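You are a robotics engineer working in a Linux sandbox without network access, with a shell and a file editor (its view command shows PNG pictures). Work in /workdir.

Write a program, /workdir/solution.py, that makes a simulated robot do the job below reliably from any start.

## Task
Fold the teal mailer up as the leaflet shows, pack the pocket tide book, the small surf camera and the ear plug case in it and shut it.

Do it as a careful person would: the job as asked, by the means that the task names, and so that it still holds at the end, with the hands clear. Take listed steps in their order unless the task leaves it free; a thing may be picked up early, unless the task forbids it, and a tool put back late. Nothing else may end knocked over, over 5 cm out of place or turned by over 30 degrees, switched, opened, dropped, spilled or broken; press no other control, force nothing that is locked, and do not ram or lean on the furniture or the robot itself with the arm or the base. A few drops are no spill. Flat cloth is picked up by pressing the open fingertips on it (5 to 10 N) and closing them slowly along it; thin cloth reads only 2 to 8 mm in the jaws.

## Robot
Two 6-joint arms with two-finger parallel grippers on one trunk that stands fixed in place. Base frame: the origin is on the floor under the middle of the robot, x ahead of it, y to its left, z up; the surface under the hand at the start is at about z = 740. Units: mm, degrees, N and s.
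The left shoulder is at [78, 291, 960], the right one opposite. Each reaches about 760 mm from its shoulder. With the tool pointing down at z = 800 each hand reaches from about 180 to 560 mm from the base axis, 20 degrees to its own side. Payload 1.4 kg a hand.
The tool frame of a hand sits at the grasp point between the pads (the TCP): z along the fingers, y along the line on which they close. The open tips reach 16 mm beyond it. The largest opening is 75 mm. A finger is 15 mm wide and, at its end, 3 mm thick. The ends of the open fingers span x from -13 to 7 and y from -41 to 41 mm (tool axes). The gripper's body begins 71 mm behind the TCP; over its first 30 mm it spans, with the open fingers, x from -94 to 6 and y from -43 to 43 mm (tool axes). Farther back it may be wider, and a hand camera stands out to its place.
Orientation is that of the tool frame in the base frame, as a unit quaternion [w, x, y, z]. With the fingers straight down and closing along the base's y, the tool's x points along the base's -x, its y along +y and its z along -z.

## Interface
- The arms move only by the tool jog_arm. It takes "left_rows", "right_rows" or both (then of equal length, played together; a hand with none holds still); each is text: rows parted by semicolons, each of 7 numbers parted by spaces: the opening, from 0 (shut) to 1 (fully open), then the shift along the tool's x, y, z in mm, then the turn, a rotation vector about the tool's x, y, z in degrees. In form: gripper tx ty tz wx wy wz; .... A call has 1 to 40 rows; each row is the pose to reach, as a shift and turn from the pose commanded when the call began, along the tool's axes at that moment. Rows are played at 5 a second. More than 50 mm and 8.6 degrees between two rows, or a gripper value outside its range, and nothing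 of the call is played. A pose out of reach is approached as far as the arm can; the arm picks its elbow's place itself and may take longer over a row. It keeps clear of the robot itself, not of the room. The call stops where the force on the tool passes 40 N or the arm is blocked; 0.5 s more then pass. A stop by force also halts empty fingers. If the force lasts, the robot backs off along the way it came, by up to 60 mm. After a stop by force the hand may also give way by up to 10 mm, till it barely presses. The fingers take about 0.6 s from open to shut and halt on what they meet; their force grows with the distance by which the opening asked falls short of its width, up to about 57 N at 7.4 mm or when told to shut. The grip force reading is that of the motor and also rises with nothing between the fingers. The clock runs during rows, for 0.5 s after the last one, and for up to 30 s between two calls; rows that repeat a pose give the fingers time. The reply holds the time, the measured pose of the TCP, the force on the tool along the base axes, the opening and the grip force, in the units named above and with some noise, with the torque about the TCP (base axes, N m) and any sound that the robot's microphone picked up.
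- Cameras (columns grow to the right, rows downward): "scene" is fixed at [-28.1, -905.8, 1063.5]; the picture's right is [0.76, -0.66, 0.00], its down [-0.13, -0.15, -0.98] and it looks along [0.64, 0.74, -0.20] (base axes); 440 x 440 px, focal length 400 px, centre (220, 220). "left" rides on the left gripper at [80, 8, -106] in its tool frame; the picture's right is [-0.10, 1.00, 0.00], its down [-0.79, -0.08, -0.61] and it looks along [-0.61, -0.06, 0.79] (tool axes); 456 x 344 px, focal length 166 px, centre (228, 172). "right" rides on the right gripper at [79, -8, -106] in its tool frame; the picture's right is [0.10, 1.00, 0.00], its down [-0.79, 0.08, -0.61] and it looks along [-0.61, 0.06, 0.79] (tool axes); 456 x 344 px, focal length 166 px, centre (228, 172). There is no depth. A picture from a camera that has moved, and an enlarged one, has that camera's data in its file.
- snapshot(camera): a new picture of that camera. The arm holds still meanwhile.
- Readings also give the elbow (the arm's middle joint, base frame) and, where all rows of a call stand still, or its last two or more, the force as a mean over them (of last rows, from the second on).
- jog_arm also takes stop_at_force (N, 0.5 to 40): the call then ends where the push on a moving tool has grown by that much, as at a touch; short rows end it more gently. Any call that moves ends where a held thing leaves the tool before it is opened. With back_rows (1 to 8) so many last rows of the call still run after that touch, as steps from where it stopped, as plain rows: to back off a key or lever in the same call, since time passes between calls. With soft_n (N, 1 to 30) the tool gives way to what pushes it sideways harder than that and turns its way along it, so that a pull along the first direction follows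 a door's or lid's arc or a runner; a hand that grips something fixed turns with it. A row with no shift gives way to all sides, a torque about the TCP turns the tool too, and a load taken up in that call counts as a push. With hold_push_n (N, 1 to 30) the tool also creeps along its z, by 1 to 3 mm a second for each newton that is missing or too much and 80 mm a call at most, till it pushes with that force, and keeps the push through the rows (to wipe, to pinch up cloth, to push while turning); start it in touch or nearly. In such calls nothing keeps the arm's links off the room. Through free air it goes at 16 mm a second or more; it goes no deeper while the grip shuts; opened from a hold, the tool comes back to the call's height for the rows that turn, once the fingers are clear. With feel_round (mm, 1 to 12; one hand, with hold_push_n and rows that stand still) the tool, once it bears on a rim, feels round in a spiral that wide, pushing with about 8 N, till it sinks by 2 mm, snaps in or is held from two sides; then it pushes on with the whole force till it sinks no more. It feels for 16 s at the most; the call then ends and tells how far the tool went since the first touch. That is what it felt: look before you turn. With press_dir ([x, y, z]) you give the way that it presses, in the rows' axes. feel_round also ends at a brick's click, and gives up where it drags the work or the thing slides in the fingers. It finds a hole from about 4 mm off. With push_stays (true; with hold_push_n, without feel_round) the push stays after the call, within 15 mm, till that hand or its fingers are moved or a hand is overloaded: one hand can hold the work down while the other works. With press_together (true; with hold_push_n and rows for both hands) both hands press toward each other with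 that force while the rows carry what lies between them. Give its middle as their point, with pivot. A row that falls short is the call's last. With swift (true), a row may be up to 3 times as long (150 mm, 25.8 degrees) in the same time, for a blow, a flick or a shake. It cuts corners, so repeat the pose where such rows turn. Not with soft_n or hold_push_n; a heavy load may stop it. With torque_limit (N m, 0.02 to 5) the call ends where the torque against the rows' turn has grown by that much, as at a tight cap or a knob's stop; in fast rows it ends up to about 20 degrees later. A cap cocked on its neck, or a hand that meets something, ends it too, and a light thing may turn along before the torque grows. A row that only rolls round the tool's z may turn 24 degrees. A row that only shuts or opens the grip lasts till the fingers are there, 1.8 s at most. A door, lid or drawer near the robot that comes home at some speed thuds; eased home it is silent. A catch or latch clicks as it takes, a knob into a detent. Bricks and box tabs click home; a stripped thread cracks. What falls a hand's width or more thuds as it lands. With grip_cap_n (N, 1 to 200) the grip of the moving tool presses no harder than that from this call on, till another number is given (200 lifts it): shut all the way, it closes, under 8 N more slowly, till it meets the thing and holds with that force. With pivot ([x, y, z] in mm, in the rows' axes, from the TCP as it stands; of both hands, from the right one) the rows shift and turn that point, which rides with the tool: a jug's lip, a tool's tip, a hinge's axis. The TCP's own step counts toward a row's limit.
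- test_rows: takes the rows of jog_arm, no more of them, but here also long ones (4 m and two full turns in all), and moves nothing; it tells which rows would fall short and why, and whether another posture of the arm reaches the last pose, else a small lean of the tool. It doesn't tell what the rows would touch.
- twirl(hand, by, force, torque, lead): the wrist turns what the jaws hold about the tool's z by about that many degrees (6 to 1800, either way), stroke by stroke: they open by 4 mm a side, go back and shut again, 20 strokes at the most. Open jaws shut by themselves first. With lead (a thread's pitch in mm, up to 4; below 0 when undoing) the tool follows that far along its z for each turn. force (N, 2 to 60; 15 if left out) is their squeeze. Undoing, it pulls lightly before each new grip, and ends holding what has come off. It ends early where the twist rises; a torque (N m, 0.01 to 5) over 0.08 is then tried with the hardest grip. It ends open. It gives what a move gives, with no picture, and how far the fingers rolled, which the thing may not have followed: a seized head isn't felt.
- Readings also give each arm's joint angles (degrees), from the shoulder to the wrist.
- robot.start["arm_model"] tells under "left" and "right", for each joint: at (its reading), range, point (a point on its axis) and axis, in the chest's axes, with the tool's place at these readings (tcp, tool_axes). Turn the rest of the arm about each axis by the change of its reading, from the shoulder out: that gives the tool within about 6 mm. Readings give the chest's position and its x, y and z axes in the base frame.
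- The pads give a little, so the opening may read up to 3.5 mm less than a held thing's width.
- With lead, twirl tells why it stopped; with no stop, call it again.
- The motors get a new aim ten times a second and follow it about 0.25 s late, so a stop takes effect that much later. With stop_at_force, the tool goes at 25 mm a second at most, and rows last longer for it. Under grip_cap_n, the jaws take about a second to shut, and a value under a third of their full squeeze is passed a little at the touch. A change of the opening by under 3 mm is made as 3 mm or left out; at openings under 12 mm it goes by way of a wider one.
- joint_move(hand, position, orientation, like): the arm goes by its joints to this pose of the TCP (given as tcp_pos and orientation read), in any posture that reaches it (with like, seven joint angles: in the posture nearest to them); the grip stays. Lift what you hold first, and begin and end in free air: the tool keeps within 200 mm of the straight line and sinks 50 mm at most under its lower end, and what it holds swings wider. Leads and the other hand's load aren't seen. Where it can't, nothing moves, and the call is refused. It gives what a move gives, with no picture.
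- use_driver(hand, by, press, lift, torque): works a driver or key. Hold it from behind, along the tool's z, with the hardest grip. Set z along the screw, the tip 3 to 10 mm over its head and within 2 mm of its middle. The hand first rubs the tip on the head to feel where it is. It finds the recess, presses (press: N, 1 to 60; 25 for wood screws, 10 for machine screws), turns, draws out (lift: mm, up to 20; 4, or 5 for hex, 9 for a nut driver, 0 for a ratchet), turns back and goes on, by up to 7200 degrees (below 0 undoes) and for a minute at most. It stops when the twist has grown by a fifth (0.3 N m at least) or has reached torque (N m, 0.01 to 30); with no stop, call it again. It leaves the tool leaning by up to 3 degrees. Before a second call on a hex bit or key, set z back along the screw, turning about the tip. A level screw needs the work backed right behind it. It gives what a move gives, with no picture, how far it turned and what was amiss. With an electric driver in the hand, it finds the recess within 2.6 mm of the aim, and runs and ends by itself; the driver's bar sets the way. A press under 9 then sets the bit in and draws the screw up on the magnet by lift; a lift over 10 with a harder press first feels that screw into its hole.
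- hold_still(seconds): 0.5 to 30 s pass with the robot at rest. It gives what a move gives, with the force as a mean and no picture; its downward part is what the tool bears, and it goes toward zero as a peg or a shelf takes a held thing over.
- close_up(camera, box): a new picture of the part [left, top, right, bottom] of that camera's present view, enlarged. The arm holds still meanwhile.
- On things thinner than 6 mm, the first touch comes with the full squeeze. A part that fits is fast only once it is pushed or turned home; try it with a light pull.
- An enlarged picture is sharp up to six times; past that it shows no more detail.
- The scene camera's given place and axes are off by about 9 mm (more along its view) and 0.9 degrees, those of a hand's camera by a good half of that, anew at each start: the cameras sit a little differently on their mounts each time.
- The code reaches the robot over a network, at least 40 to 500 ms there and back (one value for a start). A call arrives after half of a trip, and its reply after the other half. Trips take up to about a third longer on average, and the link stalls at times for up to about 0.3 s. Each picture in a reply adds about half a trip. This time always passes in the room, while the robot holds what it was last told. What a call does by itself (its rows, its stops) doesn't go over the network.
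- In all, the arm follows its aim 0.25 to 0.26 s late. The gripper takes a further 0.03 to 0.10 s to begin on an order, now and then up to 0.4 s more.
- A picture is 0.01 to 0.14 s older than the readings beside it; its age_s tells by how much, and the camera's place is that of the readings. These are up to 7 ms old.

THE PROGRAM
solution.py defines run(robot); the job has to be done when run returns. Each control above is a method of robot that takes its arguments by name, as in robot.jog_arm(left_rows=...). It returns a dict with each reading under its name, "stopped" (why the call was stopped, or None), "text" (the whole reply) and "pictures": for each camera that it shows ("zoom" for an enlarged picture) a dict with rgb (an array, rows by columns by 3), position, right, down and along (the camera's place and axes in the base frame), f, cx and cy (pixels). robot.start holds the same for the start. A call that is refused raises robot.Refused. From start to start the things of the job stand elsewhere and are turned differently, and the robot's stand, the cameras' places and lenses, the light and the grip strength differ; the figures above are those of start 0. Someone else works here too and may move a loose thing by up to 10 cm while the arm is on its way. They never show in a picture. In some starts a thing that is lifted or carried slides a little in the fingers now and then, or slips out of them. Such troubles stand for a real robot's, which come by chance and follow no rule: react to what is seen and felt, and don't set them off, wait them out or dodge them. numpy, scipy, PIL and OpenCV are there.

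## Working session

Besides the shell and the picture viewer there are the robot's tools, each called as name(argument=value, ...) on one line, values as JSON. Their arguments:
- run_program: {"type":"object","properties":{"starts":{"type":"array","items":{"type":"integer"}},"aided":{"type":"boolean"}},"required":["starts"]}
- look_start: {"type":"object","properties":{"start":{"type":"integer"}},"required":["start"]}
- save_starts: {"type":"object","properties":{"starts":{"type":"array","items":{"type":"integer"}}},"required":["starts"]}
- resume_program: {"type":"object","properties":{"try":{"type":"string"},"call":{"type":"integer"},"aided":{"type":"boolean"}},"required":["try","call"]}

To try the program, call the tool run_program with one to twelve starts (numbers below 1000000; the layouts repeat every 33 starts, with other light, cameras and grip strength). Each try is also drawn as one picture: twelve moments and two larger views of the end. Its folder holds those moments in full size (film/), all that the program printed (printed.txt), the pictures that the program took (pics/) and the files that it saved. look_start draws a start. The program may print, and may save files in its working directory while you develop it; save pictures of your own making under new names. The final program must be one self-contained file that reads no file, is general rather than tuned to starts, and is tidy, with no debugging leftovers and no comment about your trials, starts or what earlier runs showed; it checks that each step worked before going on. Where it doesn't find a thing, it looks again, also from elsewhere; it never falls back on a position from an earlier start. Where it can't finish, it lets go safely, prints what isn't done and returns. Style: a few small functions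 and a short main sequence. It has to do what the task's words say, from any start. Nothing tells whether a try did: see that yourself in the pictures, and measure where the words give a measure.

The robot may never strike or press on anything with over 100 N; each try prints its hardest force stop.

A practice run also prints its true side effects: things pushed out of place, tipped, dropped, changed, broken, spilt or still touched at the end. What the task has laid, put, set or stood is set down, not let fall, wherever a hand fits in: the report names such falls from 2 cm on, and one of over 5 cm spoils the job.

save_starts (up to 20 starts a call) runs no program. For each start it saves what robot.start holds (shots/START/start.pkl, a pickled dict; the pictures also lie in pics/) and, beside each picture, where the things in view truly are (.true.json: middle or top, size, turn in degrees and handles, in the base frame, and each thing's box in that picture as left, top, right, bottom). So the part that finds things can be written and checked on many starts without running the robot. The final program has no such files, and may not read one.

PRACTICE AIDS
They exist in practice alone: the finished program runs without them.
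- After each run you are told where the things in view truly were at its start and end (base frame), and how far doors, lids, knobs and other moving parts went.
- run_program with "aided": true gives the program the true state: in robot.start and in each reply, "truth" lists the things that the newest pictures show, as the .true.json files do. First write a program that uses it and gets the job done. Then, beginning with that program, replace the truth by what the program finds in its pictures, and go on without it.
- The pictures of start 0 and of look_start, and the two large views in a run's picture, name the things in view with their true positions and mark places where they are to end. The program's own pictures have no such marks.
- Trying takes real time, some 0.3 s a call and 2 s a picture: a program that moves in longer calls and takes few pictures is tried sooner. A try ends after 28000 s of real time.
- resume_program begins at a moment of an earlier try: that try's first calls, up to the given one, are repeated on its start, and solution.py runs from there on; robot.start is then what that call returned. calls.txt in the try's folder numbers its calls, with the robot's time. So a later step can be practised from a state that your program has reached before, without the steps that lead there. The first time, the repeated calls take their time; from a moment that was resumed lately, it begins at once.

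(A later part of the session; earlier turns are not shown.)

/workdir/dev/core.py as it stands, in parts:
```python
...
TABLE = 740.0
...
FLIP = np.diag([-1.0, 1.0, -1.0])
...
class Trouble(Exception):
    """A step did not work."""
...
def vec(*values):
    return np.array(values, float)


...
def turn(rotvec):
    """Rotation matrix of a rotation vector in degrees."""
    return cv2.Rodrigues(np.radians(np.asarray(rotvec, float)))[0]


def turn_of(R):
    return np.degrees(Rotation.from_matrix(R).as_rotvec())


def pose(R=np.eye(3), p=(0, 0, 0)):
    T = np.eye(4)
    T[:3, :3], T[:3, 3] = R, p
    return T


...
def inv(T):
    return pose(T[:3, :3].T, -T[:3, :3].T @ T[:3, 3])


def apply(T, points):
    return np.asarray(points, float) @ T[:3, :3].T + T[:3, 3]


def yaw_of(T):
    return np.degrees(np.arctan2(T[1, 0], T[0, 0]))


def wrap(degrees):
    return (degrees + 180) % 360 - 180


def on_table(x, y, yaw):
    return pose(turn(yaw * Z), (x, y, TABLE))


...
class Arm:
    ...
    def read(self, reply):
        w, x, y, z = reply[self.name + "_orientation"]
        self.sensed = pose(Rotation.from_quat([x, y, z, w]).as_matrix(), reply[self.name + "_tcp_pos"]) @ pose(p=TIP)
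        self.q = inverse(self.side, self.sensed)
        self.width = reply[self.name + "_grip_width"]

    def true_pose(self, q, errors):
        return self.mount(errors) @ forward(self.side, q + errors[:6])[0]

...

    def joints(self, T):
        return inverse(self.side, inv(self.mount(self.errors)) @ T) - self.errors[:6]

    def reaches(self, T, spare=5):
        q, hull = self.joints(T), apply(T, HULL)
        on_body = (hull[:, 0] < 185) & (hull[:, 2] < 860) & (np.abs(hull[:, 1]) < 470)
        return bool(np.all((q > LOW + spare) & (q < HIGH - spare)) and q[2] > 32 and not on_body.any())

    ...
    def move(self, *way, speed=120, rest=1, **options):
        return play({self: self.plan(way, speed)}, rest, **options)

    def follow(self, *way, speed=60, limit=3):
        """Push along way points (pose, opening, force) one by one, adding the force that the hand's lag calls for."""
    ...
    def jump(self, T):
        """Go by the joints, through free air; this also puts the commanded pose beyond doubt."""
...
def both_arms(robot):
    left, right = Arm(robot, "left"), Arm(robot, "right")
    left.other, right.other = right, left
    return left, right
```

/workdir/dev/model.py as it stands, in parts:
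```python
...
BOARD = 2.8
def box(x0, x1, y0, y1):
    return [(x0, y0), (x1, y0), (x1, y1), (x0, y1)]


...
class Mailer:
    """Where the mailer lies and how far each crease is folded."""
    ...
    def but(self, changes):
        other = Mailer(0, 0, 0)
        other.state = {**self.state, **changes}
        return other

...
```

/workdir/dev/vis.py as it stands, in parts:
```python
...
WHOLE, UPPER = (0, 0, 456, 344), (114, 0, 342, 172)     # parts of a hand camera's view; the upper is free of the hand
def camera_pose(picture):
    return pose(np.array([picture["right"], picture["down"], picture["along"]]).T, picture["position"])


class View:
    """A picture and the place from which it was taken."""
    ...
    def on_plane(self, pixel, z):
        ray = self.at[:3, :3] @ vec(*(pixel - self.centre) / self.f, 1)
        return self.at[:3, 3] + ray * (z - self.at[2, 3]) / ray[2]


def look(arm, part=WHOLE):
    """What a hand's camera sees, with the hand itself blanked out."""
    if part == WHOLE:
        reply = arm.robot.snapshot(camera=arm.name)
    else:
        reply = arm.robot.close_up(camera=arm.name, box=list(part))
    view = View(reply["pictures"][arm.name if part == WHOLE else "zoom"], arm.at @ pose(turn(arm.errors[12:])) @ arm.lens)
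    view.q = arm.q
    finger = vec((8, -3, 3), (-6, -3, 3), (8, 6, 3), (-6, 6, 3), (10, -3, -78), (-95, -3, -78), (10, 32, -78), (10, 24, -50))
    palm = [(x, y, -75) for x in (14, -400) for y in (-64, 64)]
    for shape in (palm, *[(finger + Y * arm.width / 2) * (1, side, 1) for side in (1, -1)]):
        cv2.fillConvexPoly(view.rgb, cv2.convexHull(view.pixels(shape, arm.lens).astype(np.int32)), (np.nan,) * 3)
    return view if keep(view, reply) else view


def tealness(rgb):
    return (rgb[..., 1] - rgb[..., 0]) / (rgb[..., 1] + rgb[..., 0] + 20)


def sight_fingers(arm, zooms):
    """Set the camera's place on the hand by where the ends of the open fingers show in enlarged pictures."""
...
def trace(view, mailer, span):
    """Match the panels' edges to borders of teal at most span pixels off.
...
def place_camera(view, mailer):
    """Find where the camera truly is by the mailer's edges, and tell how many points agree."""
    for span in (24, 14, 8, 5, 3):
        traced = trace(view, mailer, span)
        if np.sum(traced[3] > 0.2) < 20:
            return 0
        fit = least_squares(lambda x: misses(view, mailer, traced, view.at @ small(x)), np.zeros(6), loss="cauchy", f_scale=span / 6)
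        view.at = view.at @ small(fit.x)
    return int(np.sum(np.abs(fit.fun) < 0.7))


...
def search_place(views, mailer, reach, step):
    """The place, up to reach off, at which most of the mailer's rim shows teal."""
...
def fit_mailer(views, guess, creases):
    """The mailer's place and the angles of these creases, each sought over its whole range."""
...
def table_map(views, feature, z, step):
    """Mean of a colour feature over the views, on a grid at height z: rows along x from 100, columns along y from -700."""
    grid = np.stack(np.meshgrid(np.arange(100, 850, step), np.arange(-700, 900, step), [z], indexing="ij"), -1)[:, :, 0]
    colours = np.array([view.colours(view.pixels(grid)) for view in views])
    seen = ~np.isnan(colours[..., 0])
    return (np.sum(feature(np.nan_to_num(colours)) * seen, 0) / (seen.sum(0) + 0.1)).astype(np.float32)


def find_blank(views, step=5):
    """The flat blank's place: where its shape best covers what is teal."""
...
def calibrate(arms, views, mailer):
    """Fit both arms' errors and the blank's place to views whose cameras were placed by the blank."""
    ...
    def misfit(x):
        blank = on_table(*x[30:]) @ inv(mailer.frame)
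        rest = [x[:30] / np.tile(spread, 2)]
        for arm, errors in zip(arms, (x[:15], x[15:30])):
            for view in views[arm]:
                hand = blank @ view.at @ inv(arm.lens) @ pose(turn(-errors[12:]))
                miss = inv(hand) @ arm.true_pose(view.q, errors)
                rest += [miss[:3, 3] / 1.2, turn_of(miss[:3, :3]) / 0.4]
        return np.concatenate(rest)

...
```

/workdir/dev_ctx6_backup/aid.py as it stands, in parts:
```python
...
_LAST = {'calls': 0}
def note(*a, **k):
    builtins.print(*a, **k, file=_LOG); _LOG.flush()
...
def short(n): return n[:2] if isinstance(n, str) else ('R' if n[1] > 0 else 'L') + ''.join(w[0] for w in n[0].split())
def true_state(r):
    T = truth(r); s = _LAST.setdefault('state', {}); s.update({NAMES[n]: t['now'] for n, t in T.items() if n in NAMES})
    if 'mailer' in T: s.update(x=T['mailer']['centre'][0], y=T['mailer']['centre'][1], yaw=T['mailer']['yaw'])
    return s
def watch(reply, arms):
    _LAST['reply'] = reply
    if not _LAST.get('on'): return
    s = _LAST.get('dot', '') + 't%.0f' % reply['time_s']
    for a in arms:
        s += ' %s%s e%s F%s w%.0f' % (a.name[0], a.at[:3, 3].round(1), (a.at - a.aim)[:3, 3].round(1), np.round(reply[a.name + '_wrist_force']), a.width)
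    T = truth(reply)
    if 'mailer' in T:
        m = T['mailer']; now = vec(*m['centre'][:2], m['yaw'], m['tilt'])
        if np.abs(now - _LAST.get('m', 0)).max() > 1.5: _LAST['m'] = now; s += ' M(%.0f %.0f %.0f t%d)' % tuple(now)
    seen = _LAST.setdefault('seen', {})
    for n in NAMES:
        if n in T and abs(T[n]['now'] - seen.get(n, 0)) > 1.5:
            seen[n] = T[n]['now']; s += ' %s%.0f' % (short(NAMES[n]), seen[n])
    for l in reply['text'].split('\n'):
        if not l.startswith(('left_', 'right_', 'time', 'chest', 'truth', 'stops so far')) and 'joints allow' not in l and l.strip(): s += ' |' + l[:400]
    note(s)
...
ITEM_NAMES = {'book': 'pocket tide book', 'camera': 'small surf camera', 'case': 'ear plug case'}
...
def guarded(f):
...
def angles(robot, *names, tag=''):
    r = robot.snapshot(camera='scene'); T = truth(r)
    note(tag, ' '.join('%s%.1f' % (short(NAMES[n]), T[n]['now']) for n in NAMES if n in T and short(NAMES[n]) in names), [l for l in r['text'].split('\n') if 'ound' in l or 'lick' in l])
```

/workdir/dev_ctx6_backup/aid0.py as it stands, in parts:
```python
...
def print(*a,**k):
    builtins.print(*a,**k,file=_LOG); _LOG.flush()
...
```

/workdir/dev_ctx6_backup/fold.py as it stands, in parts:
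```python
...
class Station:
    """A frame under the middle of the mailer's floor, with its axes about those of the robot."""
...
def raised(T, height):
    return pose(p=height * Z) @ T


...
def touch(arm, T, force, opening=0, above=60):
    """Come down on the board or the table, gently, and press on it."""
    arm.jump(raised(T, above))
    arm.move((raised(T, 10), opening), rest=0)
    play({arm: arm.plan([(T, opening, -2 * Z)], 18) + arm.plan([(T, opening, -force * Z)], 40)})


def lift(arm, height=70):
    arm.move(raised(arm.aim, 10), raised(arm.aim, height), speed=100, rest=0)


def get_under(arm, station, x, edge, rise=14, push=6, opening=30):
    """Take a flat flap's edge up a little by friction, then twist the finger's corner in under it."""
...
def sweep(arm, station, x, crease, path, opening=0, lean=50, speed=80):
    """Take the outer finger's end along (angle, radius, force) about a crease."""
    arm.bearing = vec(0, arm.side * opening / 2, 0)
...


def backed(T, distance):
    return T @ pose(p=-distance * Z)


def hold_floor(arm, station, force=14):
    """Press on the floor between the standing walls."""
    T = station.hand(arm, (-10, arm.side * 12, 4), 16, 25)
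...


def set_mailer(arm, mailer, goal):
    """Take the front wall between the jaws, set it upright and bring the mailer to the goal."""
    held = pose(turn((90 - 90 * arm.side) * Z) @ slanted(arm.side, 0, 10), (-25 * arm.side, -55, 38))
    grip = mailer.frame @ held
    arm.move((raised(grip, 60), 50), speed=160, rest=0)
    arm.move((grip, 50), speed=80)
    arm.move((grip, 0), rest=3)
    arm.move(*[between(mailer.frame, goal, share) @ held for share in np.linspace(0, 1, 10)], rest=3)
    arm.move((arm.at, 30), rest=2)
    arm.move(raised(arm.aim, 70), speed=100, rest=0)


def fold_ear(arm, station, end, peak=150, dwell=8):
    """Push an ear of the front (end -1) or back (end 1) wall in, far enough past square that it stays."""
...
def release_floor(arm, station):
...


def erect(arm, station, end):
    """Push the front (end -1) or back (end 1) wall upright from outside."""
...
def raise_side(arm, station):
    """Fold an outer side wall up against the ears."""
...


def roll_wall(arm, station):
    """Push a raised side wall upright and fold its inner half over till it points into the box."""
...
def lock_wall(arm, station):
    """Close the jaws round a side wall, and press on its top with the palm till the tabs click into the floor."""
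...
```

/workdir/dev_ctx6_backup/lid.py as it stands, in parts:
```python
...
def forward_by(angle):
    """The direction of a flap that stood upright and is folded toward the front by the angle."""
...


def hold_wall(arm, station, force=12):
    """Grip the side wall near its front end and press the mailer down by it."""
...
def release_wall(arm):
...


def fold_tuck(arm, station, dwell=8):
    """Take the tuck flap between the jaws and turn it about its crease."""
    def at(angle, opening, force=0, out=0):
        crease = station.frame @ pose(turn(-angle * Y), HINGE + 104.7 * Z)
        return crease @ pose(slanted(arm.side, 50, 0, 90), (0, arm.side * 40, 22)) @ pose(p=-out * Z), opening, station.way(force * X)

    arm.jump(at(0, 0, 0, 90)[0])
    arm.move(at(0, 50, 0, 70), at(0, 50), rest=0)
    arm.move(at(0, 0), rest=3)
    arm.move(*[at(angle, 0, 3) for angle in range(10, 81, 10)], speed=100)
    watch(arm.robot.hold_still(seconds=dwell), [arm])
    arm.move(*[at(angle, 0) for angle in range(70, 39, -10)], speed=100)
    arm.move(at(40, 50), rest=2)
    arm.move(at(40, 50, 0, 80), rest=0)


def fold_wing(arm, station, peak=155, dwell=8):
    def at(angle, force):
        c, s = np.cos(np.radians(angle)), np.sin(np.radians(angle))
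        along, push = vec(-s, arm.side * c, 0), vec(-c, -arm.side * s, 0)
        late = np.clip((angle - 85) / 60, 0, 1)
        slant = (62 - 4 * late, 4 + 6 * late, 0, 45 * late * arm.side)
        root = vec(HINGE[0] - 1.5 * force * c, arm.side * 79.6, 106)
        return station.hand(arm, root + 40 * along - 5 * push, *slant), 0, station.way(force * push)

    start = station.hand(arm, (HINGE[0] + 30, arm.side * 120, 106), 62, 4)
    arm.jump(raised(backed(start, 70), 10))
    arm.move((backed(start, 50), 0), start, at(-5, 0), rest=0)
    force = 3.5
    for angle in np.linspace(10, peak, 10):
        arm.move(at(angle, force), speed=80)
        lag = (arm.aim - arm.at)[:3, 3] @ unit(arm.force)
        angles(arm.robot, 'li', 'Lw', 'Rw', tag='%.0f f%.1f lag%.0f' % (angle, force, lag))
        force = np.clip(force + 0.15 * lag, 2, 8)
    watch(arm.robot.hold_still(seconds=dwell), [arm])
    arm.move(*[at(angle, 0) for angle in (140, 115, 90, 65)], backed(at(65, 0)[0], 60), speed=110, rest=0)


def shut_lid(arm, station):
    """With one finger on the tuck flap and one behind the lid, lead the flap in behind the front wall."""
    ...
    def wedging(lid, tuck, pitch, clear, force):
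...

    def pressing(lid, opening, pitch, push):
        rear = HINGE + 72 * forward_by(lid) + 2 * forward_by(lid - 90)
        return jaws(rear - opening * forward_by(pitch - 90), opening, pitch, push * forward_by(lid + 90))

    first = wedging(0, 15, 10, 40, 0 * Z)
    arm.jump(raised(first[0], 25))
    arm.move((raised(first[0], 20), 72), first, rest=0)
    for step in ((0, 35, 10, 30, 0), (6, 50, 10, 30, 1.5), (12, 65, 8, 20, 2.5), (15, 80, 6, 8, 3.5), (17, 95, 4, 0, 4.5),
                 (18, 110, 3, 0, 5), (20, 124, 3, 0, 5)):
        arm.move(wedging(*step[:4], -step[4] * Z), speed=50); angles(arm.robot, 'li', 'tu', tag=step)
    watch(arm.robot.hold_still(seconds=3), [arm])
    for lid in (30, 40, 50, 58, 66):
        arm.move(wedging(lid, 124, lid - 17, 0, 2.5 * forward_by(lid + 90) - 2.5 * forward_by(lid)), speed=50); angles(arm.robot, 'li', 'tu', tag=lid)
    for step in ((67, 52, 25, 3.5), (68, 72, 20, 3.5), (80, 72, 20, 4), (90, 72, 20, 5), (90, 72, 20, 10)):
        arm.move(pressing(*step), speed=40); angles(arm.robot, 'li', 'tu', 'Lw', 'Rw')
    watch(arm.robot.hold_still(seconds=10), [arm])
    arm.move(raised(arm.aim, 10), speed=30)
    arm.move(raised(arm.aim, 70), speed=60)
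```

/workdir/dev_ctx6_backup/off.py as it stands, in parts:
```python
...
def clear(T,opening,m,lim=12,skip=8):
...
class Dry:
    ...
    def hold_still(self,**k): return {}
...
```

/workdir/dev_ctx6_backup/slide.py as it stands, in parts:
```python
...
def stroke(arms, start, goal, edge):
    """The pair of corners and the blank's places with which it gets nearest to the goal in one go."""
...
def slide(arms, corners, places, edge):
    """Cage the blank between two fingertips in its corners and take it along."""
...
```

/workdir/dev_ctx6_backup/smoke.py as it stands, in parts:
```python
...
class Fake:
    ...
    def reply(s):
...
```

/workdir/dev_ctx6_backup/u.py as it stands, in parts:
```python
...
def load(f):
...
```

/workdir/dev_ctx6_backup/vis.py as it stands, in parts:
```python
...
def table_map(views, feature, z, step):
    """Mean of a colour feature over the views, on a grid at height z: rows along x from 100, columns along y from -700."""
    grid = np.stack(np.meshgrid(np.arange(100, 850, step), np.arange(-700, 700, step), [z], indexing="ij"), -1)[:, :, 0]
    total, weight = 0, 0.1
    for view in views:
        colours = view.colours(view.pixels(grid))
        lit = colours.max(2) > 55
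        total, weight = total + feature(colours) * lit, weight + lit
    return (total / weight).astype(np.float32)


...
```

View /workdir/v/a.png

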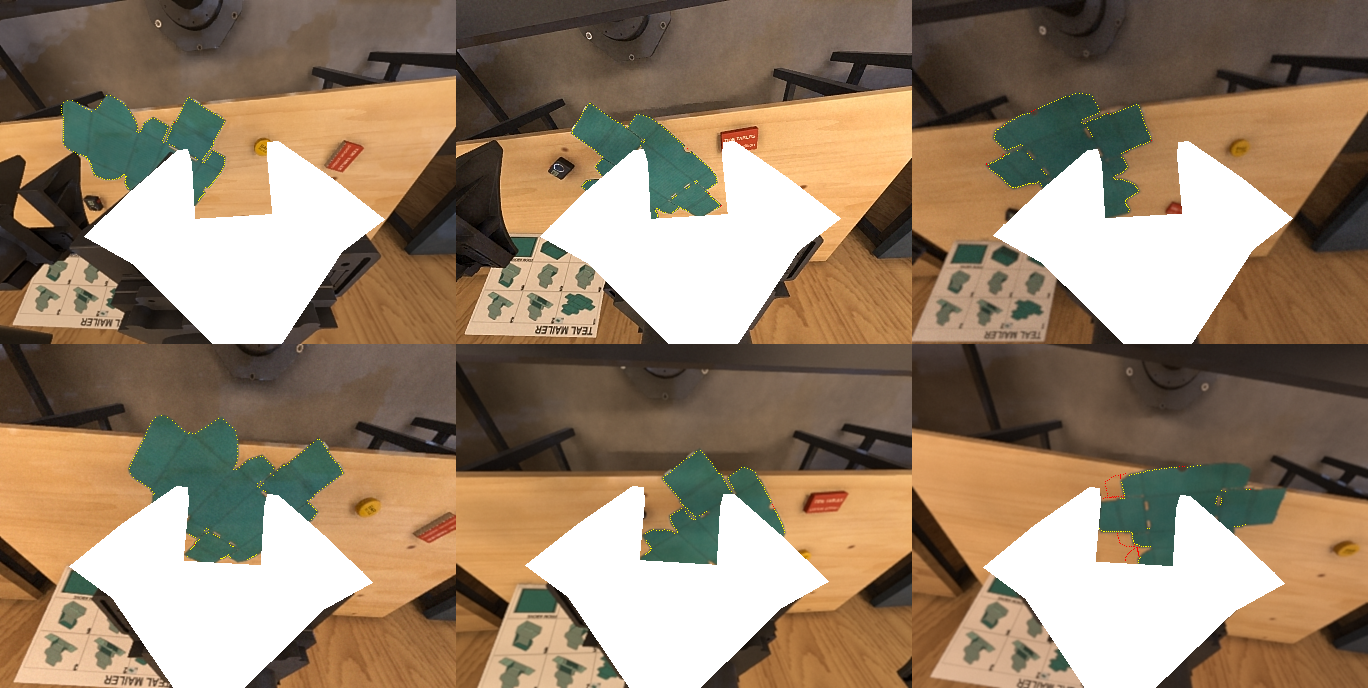

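```bash
cd /workdir/dev; python3 - <<'E'
s=open('vis.py').read()
s=s.replace('''    """Find where the camera truly is by the mailer's edges, and tell how many points agree."""
    for span in (24, 14, 8, 5, 3):
        traced = trace(view, mailer, span)
        if np.sum(traced[3] > 0.2) < 20:
            return 0
''','''    """Find where the camera truly is by the mailer's edges; tell whether they then fit well."""
    view.at = mailer.frame @ inv(search_place([view], mailer, 48, 6).frame) @ view.at
    for span in (20, 14, 8, 5, 3):
        traced = trace(view, mailer, span)
        if np.sum(traced[3] > 0.2) < 60:
            return False
''')
s=s.replace("    return int(np.sum(np.abs(fit.fun) < 0.7))\n","    return np.mean(np.abs(fit.fun) < 0.8) > 0.6 and np.sum(traced[3] < -0.5) < 0.15 * len(fit.fun)\n")
s=s.replace("(10, 32, -78), (10, 24, -50))","(10, 28, -78), (10, 20, -50))").replace("for x in (14, -400) for y in (-64, 64)]","for x, y in ((12, -64), (12, 64), (-400, -300), (-400, 300))]")
s=s.replace("    view.q = arm.q\n","    view.arm, view.q = arm, arm.q\n")
s=s.replace('''        for arm, errors in zip(arms, (x[:15], x[15:30])):
            for view in views[arm]:
                hand = blank @ view.at @ inv(arm.lens) @ pose(turn(-errors[12:]))
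                miss = inv(hand) @ arm.true_pose(view.q, errors)
                rest += [miss[:3, 3] / 1.2, turn_of(miss[:3, :3]) / 0.4]
''','''        for view in views:
            errors = x[:15] if view.arm is arms[0] else x[15:30]
            miss = inv(blank @ view.at @ inv(view.arm.lens) @ pose(turn(-errors[12:]))) @ view.arm.true_pose(view.q, errors)
            rest += [miss[:3, 3] / 1.2, turn_of(miss[:3, :3]) / 0.4]
''')
s=s.replace('''    view = View(reply["pictures"][arm.name if part == WHOLE else "zoom"], arm.at @ pose(turn(arm.errors[12:])) @ arm.lens)''','''    view = View(reply["pictures"][arm.name if part == WHOLE else "zoom"], arm.camera(arm.q))''')
open('vis.py','w').write(s)
s=open('core.py').read()
s=s.replace('''    def joints(self, T):''','''    def camera(self, q):
        return self.true_pose(q, self.errors) @ pose(turn(self.errors[12:])) @ self.lens

    def joints(self, T):''')
open('core.py','w').write(s)
E
cat > survey.py <<'E'
def slanted(side, lean, pitch=0, roll=0):
    """Fingers down, leaning in from the arm's own side, tipped forward by pitch and rolled."""
    return turn(-side * lean * X) @ turn(-pitch * Y) @ turn(-side * roll * Z) @ FLIP


def park(arm):
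    T = pose(slanted(arm.side, 0, 5), (270, 380 * arm.side, 975))
    if np.abs(arm.aim - T).max() > 0.1:
        arm.jump(T)


def overview(arm):
    """Two pictures that show all of the table on the arm's side."""
    views = []
    for pitch, x, z in ((-12, 290, 920), (20, 440, 1000)):
        arm.jump(pose(slanted(arm.side, 0, pitch), (x, 310 * arm.side, z)))
        views.append(look(arm))
    park(arm)
    return views


def viewpoint(arm, mailer, height=0):
    """A pose from which the camera looks down on the mailer, at a point this high above its floor."""
    R = turn(-35 * arm.side * Z) @ slanted(arm.side, 0, 14 + height / 7)
    return pose(R, (mailer["x"] - 30, mailer["y"] + 20 * arm.side, TABLE + 262))


def calibration_views(arm, mailer):
    """Look at the flat blank from many postures; keep the views that it places well."""
    middle = np.clip(apply(mailer.frame, (0, 60, 0)), (360, -40, 0), (470, 120, 999))
    poses = [pose(slanted(arm.side, lean, pitch, roll), middle + vec(*shift) * (1, arm.side, 1)) for lean, pitch, roll, shift in (
        (0, 0, 0, (-90, 60, 180)), (25, 20, 0, (-40, 0, 130)), (0, 25, 50, (-20, 70, 150)), (15, 0, 100, (0, 40, 140)),
        (50, 0, 85, (20, 20, 130)), (40, -10, 40, (-40, 60, 110)), (65, 15, 0, (-50, 90, 100)), (35, 0, -25, (-70, 10, 130)))]
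    views, zooms = [], []
    for T in poses + [viewpoint(arm, Mailer(*middle[:2], 0))] * 1:
        arm.jump(T)
        view = look(arm)
        if place_camera(view, mailer):
            views.append(view)
        if len(zooms) < 3:
            zooms.append(arm.robot.close_up(camera=arm.name, box=[162, 115, 294, 215])["pictures"]["zoom"])
    before = arm.lens
    note("sight", sight_fingers(arm, zooms), (arm.lens - before)[:3, 3], len(views))
    park(arm)
    return views


def is_wood(rgb):
    return (rgb[..., 0] > 80) & (tealness(rgb) < -0.03) & (rgb[..., 2] < 0.78 * rgb[..., 0])


def table_edge(views):
    """How far ahead the table begins."""
    wood = table_map(views, lambda rgb: is_wood(rgb) * 1.0, TABLE, 4)[:75, 90:330] > 0.5
    teal = table_map(views, lambda rgb: (tealness(rgb) > 0.08) * 1.0, TABLE, 4)[:75, 90:330] > 0.5
    return 100 + 4 * np.cumsum(0.5 * (~teal).sum(1) - wood.sum(1)).argmax() + 6


def survey(arms):
    """Find the flat blank and the table's edge, and calibrate both arms."""
    for arm in arms:
        arm.lens = inv(arm.sensed) @ camera_pose(arm.robot.start["pictures"][arm.name])
        park(arm)
    wide = [view for arm in arms for view in overview(arm)]
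    mailer = find_blank(wide)
    if mailer is None:
        raise Trouble("the mailer is not in sight")
    views = [view for arm in arms for view in calibration_views(arm, mailer)]
    if min(sum(view.arm is arm for view in views) for arm in arms) < 4:
        raise Trouble("the mailer did not show clearly")
    mailer = calibrate(arms, views, mailer)
    for view in wide:
        view.at = view.arm.camera(view.q)
    return mailer, wide


E
cat > items.py <<'E'
# ---------------------------------------------------------------- the things to pack

SIZES = {"book": (80, 52, 16), "case": (46, 46, 18), "camera": (58, 40, 24)}
# width in the jaws, the hand's pitch and lean, and where it goes down in the mailer and is slid to
PACKING = {"book": (52, 32, 10, (2, -34), (5, -43)),
           "case": (46, 42, 0, (18, 28), (29, 28)),
           "camera": (58, 18, 0, (-23, 24), (-21, 24))}


def has_colour(name, rgb, wood):
    """Which pixels have a thing's colour, judged beside that of the table."""
    red, green, blue = np.moveaxis(np.nan_to_num(rgb / wood, nan=1), -1, 0)
    if name == "book":
        return (green < 0.62 * red) & (red > 0.25)
    if name == "case":
        return (blue < 0.55 * green) & (green > 0.7 * red) & (red > 0.3)
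    return (red < 0.33) & (green < 0.42) & (green < 2 * red + 0.06)


def wood_colour(views):
    pixels = np.concatenate([view.rgb[::4, ::4].reshape(-1, 3) for view in views])
    return np.percentile(pixels[is_wood(np.nan_to_num(pixels))], 65, 0)


def spot(name, views, edge):
    """Roughly where a thing lies, or None."""
    wood, step = wood_colour(views), 3
    colour = table_map(views, lambda rgb: has_colour(name, rgb, wood) * 1.0, TABLE + 12, step)
    bare = table_map(views, lambda rgb: (is_wood(rgb) | (tealness(rgb) > 0.1)) * 1.0, TABLE, step)
    radius = np.hypot(*np.mgrid[-24:25, -24:25]) * step
    disc, ring = [cv2.filter2D(layer, -1, (mask / mask.sum()).astype(np.float32))
                  for layer, mask in ((colour, radius < 22), (bare, (radius > 52) & (radius < 70)))]
    score = (disc * np.minimum(ring, 0.7))[int(edge - 100) // step:]
    row, column = np.unravel_index(score.argmax(), score.shape)
    return vec(edge + row * step, column * step - 700) if score.max() > 0.12 else None


def locate(name, view, near, wood, floor=TABLE):
    """A thing's place (x, y, yaw) by the outline of its colour near a point, or None."""
    length, width, height = SIZES[name]
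    mask = cv2.morphologyEx(has_colour(name, view.rgb, wood).astype(np.uint8), cv2.MORPH_OPEN, np.ones((2, 2)))
    count, labels, stats, middles = cv2.connectedComponentsWithStats(cv2.morphologyEx(mask, cv2.MORPH_CLOSE, np.ones((9, 9))))
    fits = []
    for index in np.argsort(-stats[1:, 4])[:4] + 1:
        middle = view.on_plane(middles[index], floor + height)
        if np.linalg.norm(middle[:2] - near[:2]) > 130:
            continue
        around = np.radians(np.arange(0, 360, 12))
        ways = np.c_[np.cos(around), np.sin(around)]
        shape = ways * 23 if name == "case" else vec(*box(-length / 2, length / 2, -width / 2, width / 2))
        corners = [(*corner, z) for corner in shape for z in (floor - TABLE, floor - TABLE + height)]
        found = (np.argwhere(labels == index)[:, ::-1] @ ways.T).max(0) + 0.5
        scale = np.linalg.norm(view.at[:3, 3] - middle) / view.f
        for yaw in (0, 45, 90, 135):
            fit = least_squares(lambda place: ((view.pixels(apply(on_table(*place), corners)) @ ways.T).max(0) - found) * scale,
                                (*middle[:2], yaw), loss="soft_l1", max_nfev=25)
            fits.append((np.abs(fit.fun).mean(), *fit.x))
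    note("  located", name, vec(*min(fits)) if fits else None)
    return vec(*min(fits)[1:]) if fits and min(fits)[0] < 4 else None


def gripping(arm, point, yaw, pitch, lean=0):
    """The pose with the pads' middle a little above a point."""
    return pose(turn(yaw * Z) @ slanted(arm.side, lean, pitch), point + 9 * Z) @ pose(p=(1, 0, 5))


def grasp(arm, name, place, packing=False):
    """A pose from which the jaws close on a thing, and the thing's width in them; for packing, as it must be held then."""
    x, y, yaw = place
    away = np.degrees(np.arctan2(y - 300 * arm.side, x - 60))
    holds = {"book": [(yaw + by, 52) for by in (0, 180)], "case": [(away + by, 46) for by in (0, 45, -45, 90, -90)],
             "camera": [(yaw + by, 58 if by % 180 else 40) for by in ((90, 270) if packing else (0, 90, 180, 270))]}[name]
    holds.sort(key=lambda hold: abs(wrap(hold[0] - away)))
    for skew, lean in [(0, 0)] + ([] if packing else [(skew, lean) for skew in (0, 12, -12, 24, -24) for lean in (0, 8, -8)]):
        for pitch in [PACKING[name][1]] if packing else (0, 10, -10, 20, -20, 30, 38, 45):
            for yaw, width in holds:
                T = gripping(arm, vec(x, y, TABLE + abs(lean) / 3), yaw + skew, pitch, lean)
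                if arm.reaches(T) and arm.reaches(raised(T, 35)):
                    return T, width
    return None, 0


def hover(arm, T):
    """Look at a pose from a little way back along the fingers."""
    arm.jump(backed(T, 75))
    return look(arm, (114, 20, 342, 192))


def take(arm, name, T, width):
    arm.move((backed(T, 20), 75), speed=80, rest=0)
    arm.move(T, (T, 0), speed=40, rest=4)
    if abs(arm.width - width) > 7:
        raise Trouble(f"the {name} was not between the jaws")
    arm.carrying = True
    arm.move(raised(T, 10), speed=40, rest=0)


def set_down(arm, T):
    arm.move(raised(T, 5), speed=60, rest=0)
    arm.move(T, speed=18)
    arm.carrying = False
    arm.move((T, 75), rest=3)
    lift(arm)


def stow(arm, station, name):
    """Carry the held thing into the mailer and set it down at its place."""
    width, pitch, lean, first, last = PACKING[name]

    def at(place, z):
        return station.frame @ gripping(arm, vec(*place, BOARD + z + width / 2 * np.sin(np.radians(lean))), 0, pitch, arm.side * lean)

    arm.move(raised(arm.aim, 22), speed=60, rest=0)
    arm.move(at((-40, arm.side * 190), 30), at((-30, arm.side * 170), 80), at(first, 80), speed=150)
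    arm.move(at(first, 6), speed=60, rest=0)
    arm.move(at(first, 1), at(last, 0), speed=18)
    arm.carrying = False
    arm.move((at(last, 0), width + 8), rest=3)
    arm.move(at(last, 30), speed=50, rest=0)
    arm.move(at(first, 85), at((-50, arm.side * 170), 110), speed=150, rest=0)


E
cat > main.py <<'E'
# ---------------------------------------------------------------- the job

class Job:
    """The arms and what is known of the things on the table."""

    def __init__(self, robot):
        self.robot, self.arms = robot, both_arms(robot)
        self.mailer, self.edge, self.wood, self.places = None, None, None, {}

    def see(self, *creases, height=0):
        """Look at the mailer with both hands' cameras, and measure its place and these creases."""
        views = []
        for arm in self.arms:
            park(arm.other)
            arm.jump(viewpoint(arm, self.mailer, height))
            views.append(look(arm, UPPER if self.mailer["back"] > 45 else WHOLE))
        park(self.arms[1])
        guess = self.mailer
        self.mailer = compare(self, views, guess, creases, fit_mailer(views, self.mailer, creases))
        return self.mailer

    def withdraw(self):
        """Set down what is carried, let go and bring both hands clear."""
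        for arm in sorted(self.arms, key=lambda arm: arm.aim[2, 2], reverse=True):
            try:
                arm.bearing, held = np.zeros(3), arm.carrying and arm.width > 30
                arm.sent, arm.aim, arm.force, arm.carrying = arm.sensed, arm.at, np.zeros(3), False
                if held:
                    arm.move(raised(arm.at, TABLE + 5 - arm.at[2, 3]), speed=25, stop_at_force=12)
            except Trouble:
                pass
            try:
                if arm.at[2, 3] < TABLE + 225:
                    arm.move((arm.at, min(arm.width + 14, 75) if arm.width > 1.5 else 0), rest=3, grip_cap_n=200)
                    arm.move(backed(arm.aim, 12), raised(backed(arm.aim, 40), 40), raised(backed(arm.aim, 60), 100), speed=60)
                park(arm)
            except (Trouble, self.robot.Refused) as trouble:
                note("withdraw", trouble)

    def achieve(self, what, step, *details, tries=4):
        """Repeat a step, from a safe state, till it tells that it worked."""
        for _ in range(tries):
            try:
                if step(self, *details):
                    return note("OK", what, "t%.0f" % _LAST["reply"]["time_s"])
                note("AGAIN", what)
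            except (Trouble, self.robot.Refused) as trouble:
                note("TROUBLE", what, trouble)
                self.withdraw()
                if self.mailer:
                    self.see()
        raise Trouble(what)


def look_round(job):
    job.mailer, views = survey(job.arms)
    job.edge, job.wood = table_edge(views), wood_colour(views)
    job.places = {name: spot(name, views, job.edge) for name in SIZES}
    surveyed(job)
    return True


def find(job, name, packing=False):
    """The arm for a thing, and its grasp as seen from just above it (None where it cannot be had so)."""
    place = job.places[name]
    for _ in range(6):
        if place is None:
            place = spot(name, [view for arm in job.arms for view in overview(arm)], job.edge)
            if place is None:
                continue
        arm = job.arms[0 if place[1] > 40 else 1]
        T, width = grasp(arm, name, place, packing) if len(place) == 3 else (None, 0)
        if arm.width < 70:
            arm.move((arm.aim, 75), rest=3)
        above = gripping(arm, vec(*place[:2], TABLE + 15), np.degrees(np.arctan2(place[1] - 300 * arm.side, place[0] - 60)), 5)
        before, place = place, locate(name, hover(arm, above if T is None else T), place, job.wood)
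        job.places[name] = place
        if place is not None and len(before) == 3 and np.linalg.norm(place[:2] - before[:2]) < 15:
            item_truth(job, name, place)
            return arm, *grasp(arm, name, place, packing)
    raise Trouble(f"the {name} was not found")


def waiting_place(job, arm, name):
    """A free place at the side, from which the thing can be packed later."""
    others = [place[:2] for other, place in job.places.items() if other != name and place is not None]
    x = max(job.edge + 70, 345)
    for place in [(x + ahead, aside) for aside in ((560, 650) if arm.side > 0 else (-340, -420)) for ahead in (0, 100)]:
        if all(np.linalg.norm(vec(*place) - other) > 92 for other in others):
            return vec(*place, 90 if name == "camera" else 0)
    raise Trouble(f"there is no room for the {name}")


def set_aside(job, name, anyway=False):
    """Take a thing out of the space that folding needs."""
    if not anyway and job.places[name] is not None and not -315 < job.places[name][1] < 535:
        return True
    arm, T, width = find(job, name)
    if T is None:
        raise Trouble(f"the {name} is out of reach")
    goal, place = waiting_place(job, arm, name), job.places[name]
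    hand = np.degrees(np.arctan2(T[1, 1], T[0, 1])) - 90
    job.places[name] = None
    take(arm, name, T, width)
    down = on_table(*goal[:2], (90 if width == 40 else 0) - hand) @ inv(on_table(*place[:2], 0)) @ T
    arm.move(raised(T, 30), raised(down, 30), speed=150)
    set_down(arm, down)
    job.places[name] = goal
    park(arm)
    return True


def bring_blank(job):
    """Slide the flat blank a stroke nearer to where it is folded, lid to the left."""
    x = max(job.edge + 158, 400)
    goal = vec(x, 80 - 0.6 * (x - 400), 0)
    for _ in range(6):
        mailer = job.see()
        place = vec(mailer["x"], mailer["y"], wrap(mailer["yaw"]))
        if np.all(np.abs(place - goal) < (15, 25, 8)):
            return True
        corners, places = stroke(job.arms, place, goal if abs(place[2]) < 30 else vec(x + 5, 135, 0), job.edge)
        if corners is None:
            return np.all(np.abs(place - goal) < (30, 40, 18))
        note("stroke", place, places[-1])
        slide(job.arms, corners, places, job.edge)
        job.mailer = Mailer(*places[-1])


def raise_back(job):
    left, right = job.arms
    fold_back(left, right, Station(job.mailer), job.mailer["back"])
    job.mailer = job.mailer.but({"back": 86, ("back ear", 1): -15, ("back ear", -1): -15})
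    return job.see("back")["back"] > 78


def raise_front(job):
    left, right = job.arms
    fold_front(right, left, Station(job.mailer), job.mailer["front"])
    job.mailer = job.mailer.but({"front": 84})
    return job.see("front", "back")["front"] > 76


def face_front(job):
    """Turn the mailer so that its front wall faces the robot."""
    goal = Mailer(max(job.edge + 112, 432), 95, -90)
    set_mailer(job.arms[0], job.mailer, goal.frame)
    job.mailer = job.mailer.but({name: goal[name] for name in ("x", "y", "yaw")})
    mailer = job.see("front", "back")
    return np.linalg.norm((mailer.frame - goal.frame)[:2, 3]) < 30 and abs(wrap(mailer["yaw"] + 90)) < 8


def fold_ears(job, arm):
    """Fold the two ears on the arm's side in, and set the walls upright again."""
    station, ears = Station(job.mailer), [("front ear", -arm.side), ("back ear", -arm.side)]
    hold_floor(arm.other, station)
    for end, ear in zip((-1, 1), ears):
        if job.mailer[ear] < 80:
            fold_ear(arm, station, end)
        erect(arm, station, end)
    park(arm)
    release_floor(arm.other, station)
    job.mailer = job.mailer.but({**dict.fromkeys(ears, 90), "front": 84, "back": 88})
    mailer = job.see(*ears, "front", "back")
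    return min(mailer[ear] for ear in ears) >= 80 and min(mailer["front"], mailer["back"]) > 80


def raise_outer(job, arm):
    station, outer = Station(job.mailer), ("outer", -arm.side)
    hold_floor(arm.other, station)
    raise_side(arm, station)
    park(arm)
    release_floor(arm.other, station)
    job.mailer = job.mailer.but({outer: 35})
    return job.see(outer)[outer] > 24


def roll_inner(job, arm):
    station = Station(job.mailer)
    hold_floor(arm.other, station)
    roll_wall(arm, station)
    release_floor(arm.other, station)
    lock_wall(arm, station)
    job.mailer = job.mailer.but({(part, -arm.side): 90 for part in ("outer", "top", "inner", "front ear", "back ear")})
    return job.see("front", "back", ("outer", -arm.side))["outer", -arm.side] > 84


def pack(job, name):
    arm, T, width = find(job, name, packing=True)
    if T is None:
        set_aside(job, name, anyway=True)
        return False
    job.places[name] = None
    take(arm, name, T, width)
    stow(arm, Station(job.mailer), name)
    job.see()
    item_truth(job, name, None)
    return True


def fold_flaps(job, arm):
    """Fold the lid's wing on the arm's side, and the tuck flap if it is still straight."""
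    station, wing = Station(job.mailer), ("wing", -arm.side)
    hold_wall(arm.other, station)
    if job.mailer["tuck"] < 28:
        fold_tuck(arm, station)
    if job.mailer[wing] < 88:
        fold_wing(arm, station)
    park(arm)
    release_wall(arm.other)
    job.mailer = job.mailer.but({wing: 95, "tuck": 40})
    mailer = job.see("tuck", wing, height=130)
    return mailer[wing] >= 88 and mailer["tuck"] >= 28


def shut(job):
    shut_lid(job.arms[0], Station(job.mailer))
    job.mailer = job.mailer.but({"lid": 90, "tuck": 90})
    return job.see("lid")["lid"] > 85


def steps(job):
    left, right = job.arms
    yield "finding the mailer", look_round
    for name in sorted(SIZES, key=lambda name: 0 if job.places[name] is None else -abs(job.places[name][1])):
        yield f"setting the {name} aside", set_aside, name
    yield "placing the blank", bring_blank
    yield "raising the back wall", raise_back
    yield "raising the front wall", raise_front
    yield "turning the mailer", face_front
    for what, step, arms in (("ears", fold_ears, (left, right)), ("outer wall", raise_outer, (right, left)), ("inner wall", roll_inner, (left, right))):
        for arm in arms:
            yield f"folding the {arm.name} {what}", step, arm
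    for name in SIZES:
        yield f"packing the {name}", pack, name
    for arm in (left, right):
        yield f"folding the lid's {arm.name} wing", fold_flaps, arm
    yield "shutting the lid", shut


def run(robot):
    job = Job(robot)
    try:
        for step in staged(job, steps(job)):
            job.achieve(*step)
    except Trouble as trouble:
        job.withdraw()
        print(f"Not done: {trouble}, and the steps after it.")
E
python3 - <<'E'
s=open('fold.py').read()
s=s.replace('''def set_mailer(''','''def fold_back(arm, holder, station, angle):
    """Raise the lid and with it the back wall, and bend that far enough past square that it stays up."""
    touch(holder, station.hand(holder, (0, -25, 4), 58), 15)
    if angle < 12:
        get_under(arm, station, 0, 279)
        sweep(arm, station, 0, 54, [(a, 205, 1.5) for a in range(10, 51, 5)], 30)
        sweep(arm, station, 0, 54, [(35, 207, 0), (20, 210, 0), (12, 250, 0)], 30)
    else:
        arm.jump(station.hand(arm, (0, 310, 90), 50))
    sweep(arm, station, 0, 54, [(12, 250, 0), (12, 250, 0), (10, 200, 0)])
    sweep(arm, station, 0, 54, [(a, 200, 1.5) for a in range(20, 81, 10)] + [(80, 150, 2), (80, 100, 3), (85, 55, 4)]
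          + [(a, 52, 5) for a in range(95, 166, 10)])
    watch(arm.robot.hold_still(seconds=10), [arm])
    sweep(arm, station, 0, 54, [(a, 52, 0) for a in (150, 120, 90, 60)] + [(45, 150, 0)])
    lift(holder)
    park(arm)


def fold_front(arm, holder, station, angle):
    """Raise the front wall in the same way, while the other hand reaches over the lid to hold the floor."""
    over = [station.hand(holder, (-110, 170, 255), 0, 25), station.hand(holder, (-110, -10, 255), 0, 25),
            station.hand(holder, (-90, -10, 120), 0, 20), station.hand(holder, (-40, 9, 64), -3, 20)]
    holder.jump(over[0])
    holder.move(*[(T, 0) for T in over[1:]], speed=160)
    touch(holder, station.hand(holder, (-40, 15, 4), -3, 20), 16)
    if angle < 25:
        get_under(arm, station, 25, 117, 9, 8)
    else:
        arm.jump(station.hand(arm, (25, -170, 70), 50))
        sweep(arm, station, 25, 54, [(10, 100, 0), (15, 52, 0)], 30)
    sweep(arm, station, 25, 54, [(a, 52, 4.5) for a in range(20, 91, 10)], 30)
    sweep(arm, station, 25, 54, [(a, 48, 5) for a in (100, 110, 120, 130, 145, 155, 165)], 30, 62)
    watch(arm.robot.hold_still(seconds=10), [arm])
    sweep(arm, station, 25, 54, [(a, 50, 0) for a in (150, 120, 90, 60)] + [(45, 120, 0)], 30, 62)
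    park(arm)
    holder.move(raised(holder.aim, 10), *over[::-1], speed=160)


def set_mailer(''')
s=s.replace('''    arm.move((raised(grip, 60), 50), speed=160, rest=0)
''','''    arm.jump(raised(grip, 215) @ pose(turn(-12 * Y)))
    arm.move((raised(grip, 60), 50), speed=160, rest=0)
''').replace('''    arm.move(raised(arm.aim, 70), speed=100, rest=0)
''','''    arm.move(raised(arm.aim, 70), pose(slanted(arm.side, 20, 20), apply(goal, (-150 * arm.side, -90, 170))), rest=0)
''')
open('fold.py','w').write(s)
s=open('lid.py').read()
a=s.index("    force = 3.5"); b=s.index("    watch(arm.robot.hold_still(seconds=dwell), [arm])\n    arm.move(*[at(angle, 0) for angle in (140")
s=s[:a]+"    arm.follow(*[at(angle, 2.5) for angle in np.linspace(10, peak, 8)], speed=80)\n"+s[b:]
a=s.index("    for step in ((0, 35"); b=s.index("    watch(arm.robot.hold_still(seconds=10), [arm])")
s=s[:a]+'''    arm.follow(*[wedging(*step[:4], -step[4] * Z) for step in (
        (0, 35, 10, 30, 0), (6, 50, 10, 30, 1.2), (12, 65, 8, 20, 2), (15, 80, 6, 8, 2.5), (17, 95, 4, 0, 3), (18, 110, 3, 0, 3.3),
        (20, 124, 3, 0, 3.3), (20, 124, 3, 0, 3.3))], speed=50)
    angles(arm.robot, 'li', 'tu')
    for lid in (30, 42, 54, 66):
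        arm.move(wedging(lid, 124, lid - 17, 0, 1.5 * forward_by(lid + 90) - 1.5 * forward_by(lid)), speed=50); angles(arm.robot, 'li', 'tu', tag=lid)
    arm.move(*[pressing(*step) for step in ((67, 52, 25, 2.5), (68, 72, 20, 2.5), (80, 72, 20, 4), (90, 72, 20, 5), (90, 72, 20, 9))], speed=40)
'''+s[b:].replace('seconds=10','seconds=4')
open('lid.py','w').write(s)
s=open('aid.py').read()
s+='''


CONFIG = dict(truth=False, resume=None, until=None)
_VIEWS = []
def keep(view, reply):
    _LAST['reply'] = reply; _LAST['t'] = true_state(reply)
    view.n = len(_VIEWS); cv2.imwrite('v%03d.png' % view.n, np.nan_to_num(view.rgb + (0, 0, 0), nan=0)[..., ::-1].clip(1, 255) * ~np.isnan(view.rgb))
    _VIEWS.append(dict(at=view.at, f=view.f, centre=view.centre, arm=view.arm.name, q=view.q))
def true_mailer():
    t = _LAST['state']; M = _LAST['G'] @ on_table(t['x'], t['y'], t['yaw'])
    return Mailer(0, 0, 0).but({**t, 'x': M[0, 3], 'y': M[1, 3], 'yaw': yaw_of(M)})
def record(**k):
    _LAST.setdefault('records', []).append(k); pickle.dump((_VIEWS, _LAST['records']), open('data.pkl', 'wb'))
def surveyed(job):
    t = _LAST.get('state')
    if t and 'x' in t: _LAST['G'] = job.mailer.frame @ inv(on_table(t['x'], t['y'], t['yaw']))
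    _LAST['on'] = True; _LAST['dot'] = '.'
    note('edge', job.edge, 'wood', job.wood, 'spots', *[None if p is None else p - (apply(_LAST['G'], _LAST['things'][ITEM_NAMES[n]]['centre'])[:2] if 'G' in _LAST and ITEM_NAMES[n] in _LAST['things'] else 0) for n, p in job.places.items()])
def compare(job, views, guess, creases, fit):
    t = true_mailer() if 'G' in _LAST else None
    record(kind='mailer', views=[v.n for v in views], guess=guess.state, creases=creases, fit=fit.state, true=t and t.state)
    if t is None:
        note(' see (%.0f %.0f %.0f)' % (fit['x'], fit['y'], fit['yaw']), *['%s%.0f' % (short(n), fit[n]) for n in creases]); return fit
    note(' see (%.0f %.0f %.0f) err(%.0f %.0f %.0f)' % (t['x'], t['y'], t['yaw'], fit['x'] - t['x'], fit['y'] - t['y'], wrap(fit['yaw'] - t['yaw'])), *['%s%.0f/%.0f' % (short(n), t[n], fit[n]) for n in creases])
    return t if CONFIG['truth'] else fit
def item_truth(job, name, place):
    t = _LAST['things'].get(ITEM_NAMES[name])
    if not t or 'G' not in _LAST: return
    p = apply(_LAST['G'], t['centre']); yaw = t['yaw'] + yaw_of(_LAST['G'])
    if place is None: return note('  in box', apply(inv(Station(true_mailer()).frame), p), t['yaw'], t['tilt'])
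    record(kind='item', name=name, views=[len(_VIEWS) - 1], true=vec(*p[:2], yaw), fit=place, wood=job.wood)
    note('  err', place[:2] - p[:2], '%.0f' % (wrap(2 * (place[2] - yaw)) / 2))
def staged(job, steps):
    """skips to a saved stage on resume, saves the state before each stage, ends early"""
    start = 0
    if CONFIG['resume']:
        d, start = CONFIG['resume']; st = pickle.load(open('/workdir/runs/%s/stage%02d.pkl' % (d, start), 'rb'))
        for a, (e, l) in zip(job.arms, st['cal']): a.errors, a.lens = e, l; a.aim = a.at
        job.mailer, job.edge, job.wood, job.places = Mailer(0, 0, 0).but(st['mailer']), st['edge'], st['wood'], st['places']
        _LAST.update(st['last']); _LAST['reply'] = job.robot.start
    for k, step in enumerate(steps):
        if k < start: continue
        if CONFIG['until'] and step[0].startswith(CONFIG['until']): return
        if k:
            pickle.dump(dict(cal=[(a.errors, a.lens) for a in job.arms], mailer=job.mailer.state, edge=job.edge, wood=job.wood, places=job.places,
                             last={n: v for n, v in _LAST.items() if n not in ('reply', 'records')}), open('stage%02d.pkl' % k, 'wb'))
            note('.stage', k, _LAST['reply']['time_s'])
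        yield step
'''
s=s.replace("    _LAST['reply'] = reply\n    if not _LAST.get('on')","    _LAST['reply'] = reply\n    if not _LAST.get('on')")
open('aid.py','w').write(s)
E
cat > mk.sh <<'E'
#!/bin/sh
# mk.sh "python statements that set CONFIG" [extra file]
cd /workdir/dev; cat core.py model.py vis.py survey.py aid.py fold.py slide.py items.py lid.py main.py $2 > ../solution.py; printf '%s\nrun = guarded(run)\n' "CONFIG.update($1)" >> ../solution.py; python3 -m py_compile ../solution.py
E
./mk.sh "truth=True"; python3 -m pyflakes ../solution.py 2>/dev/null | head
```

```text
(no output)
```

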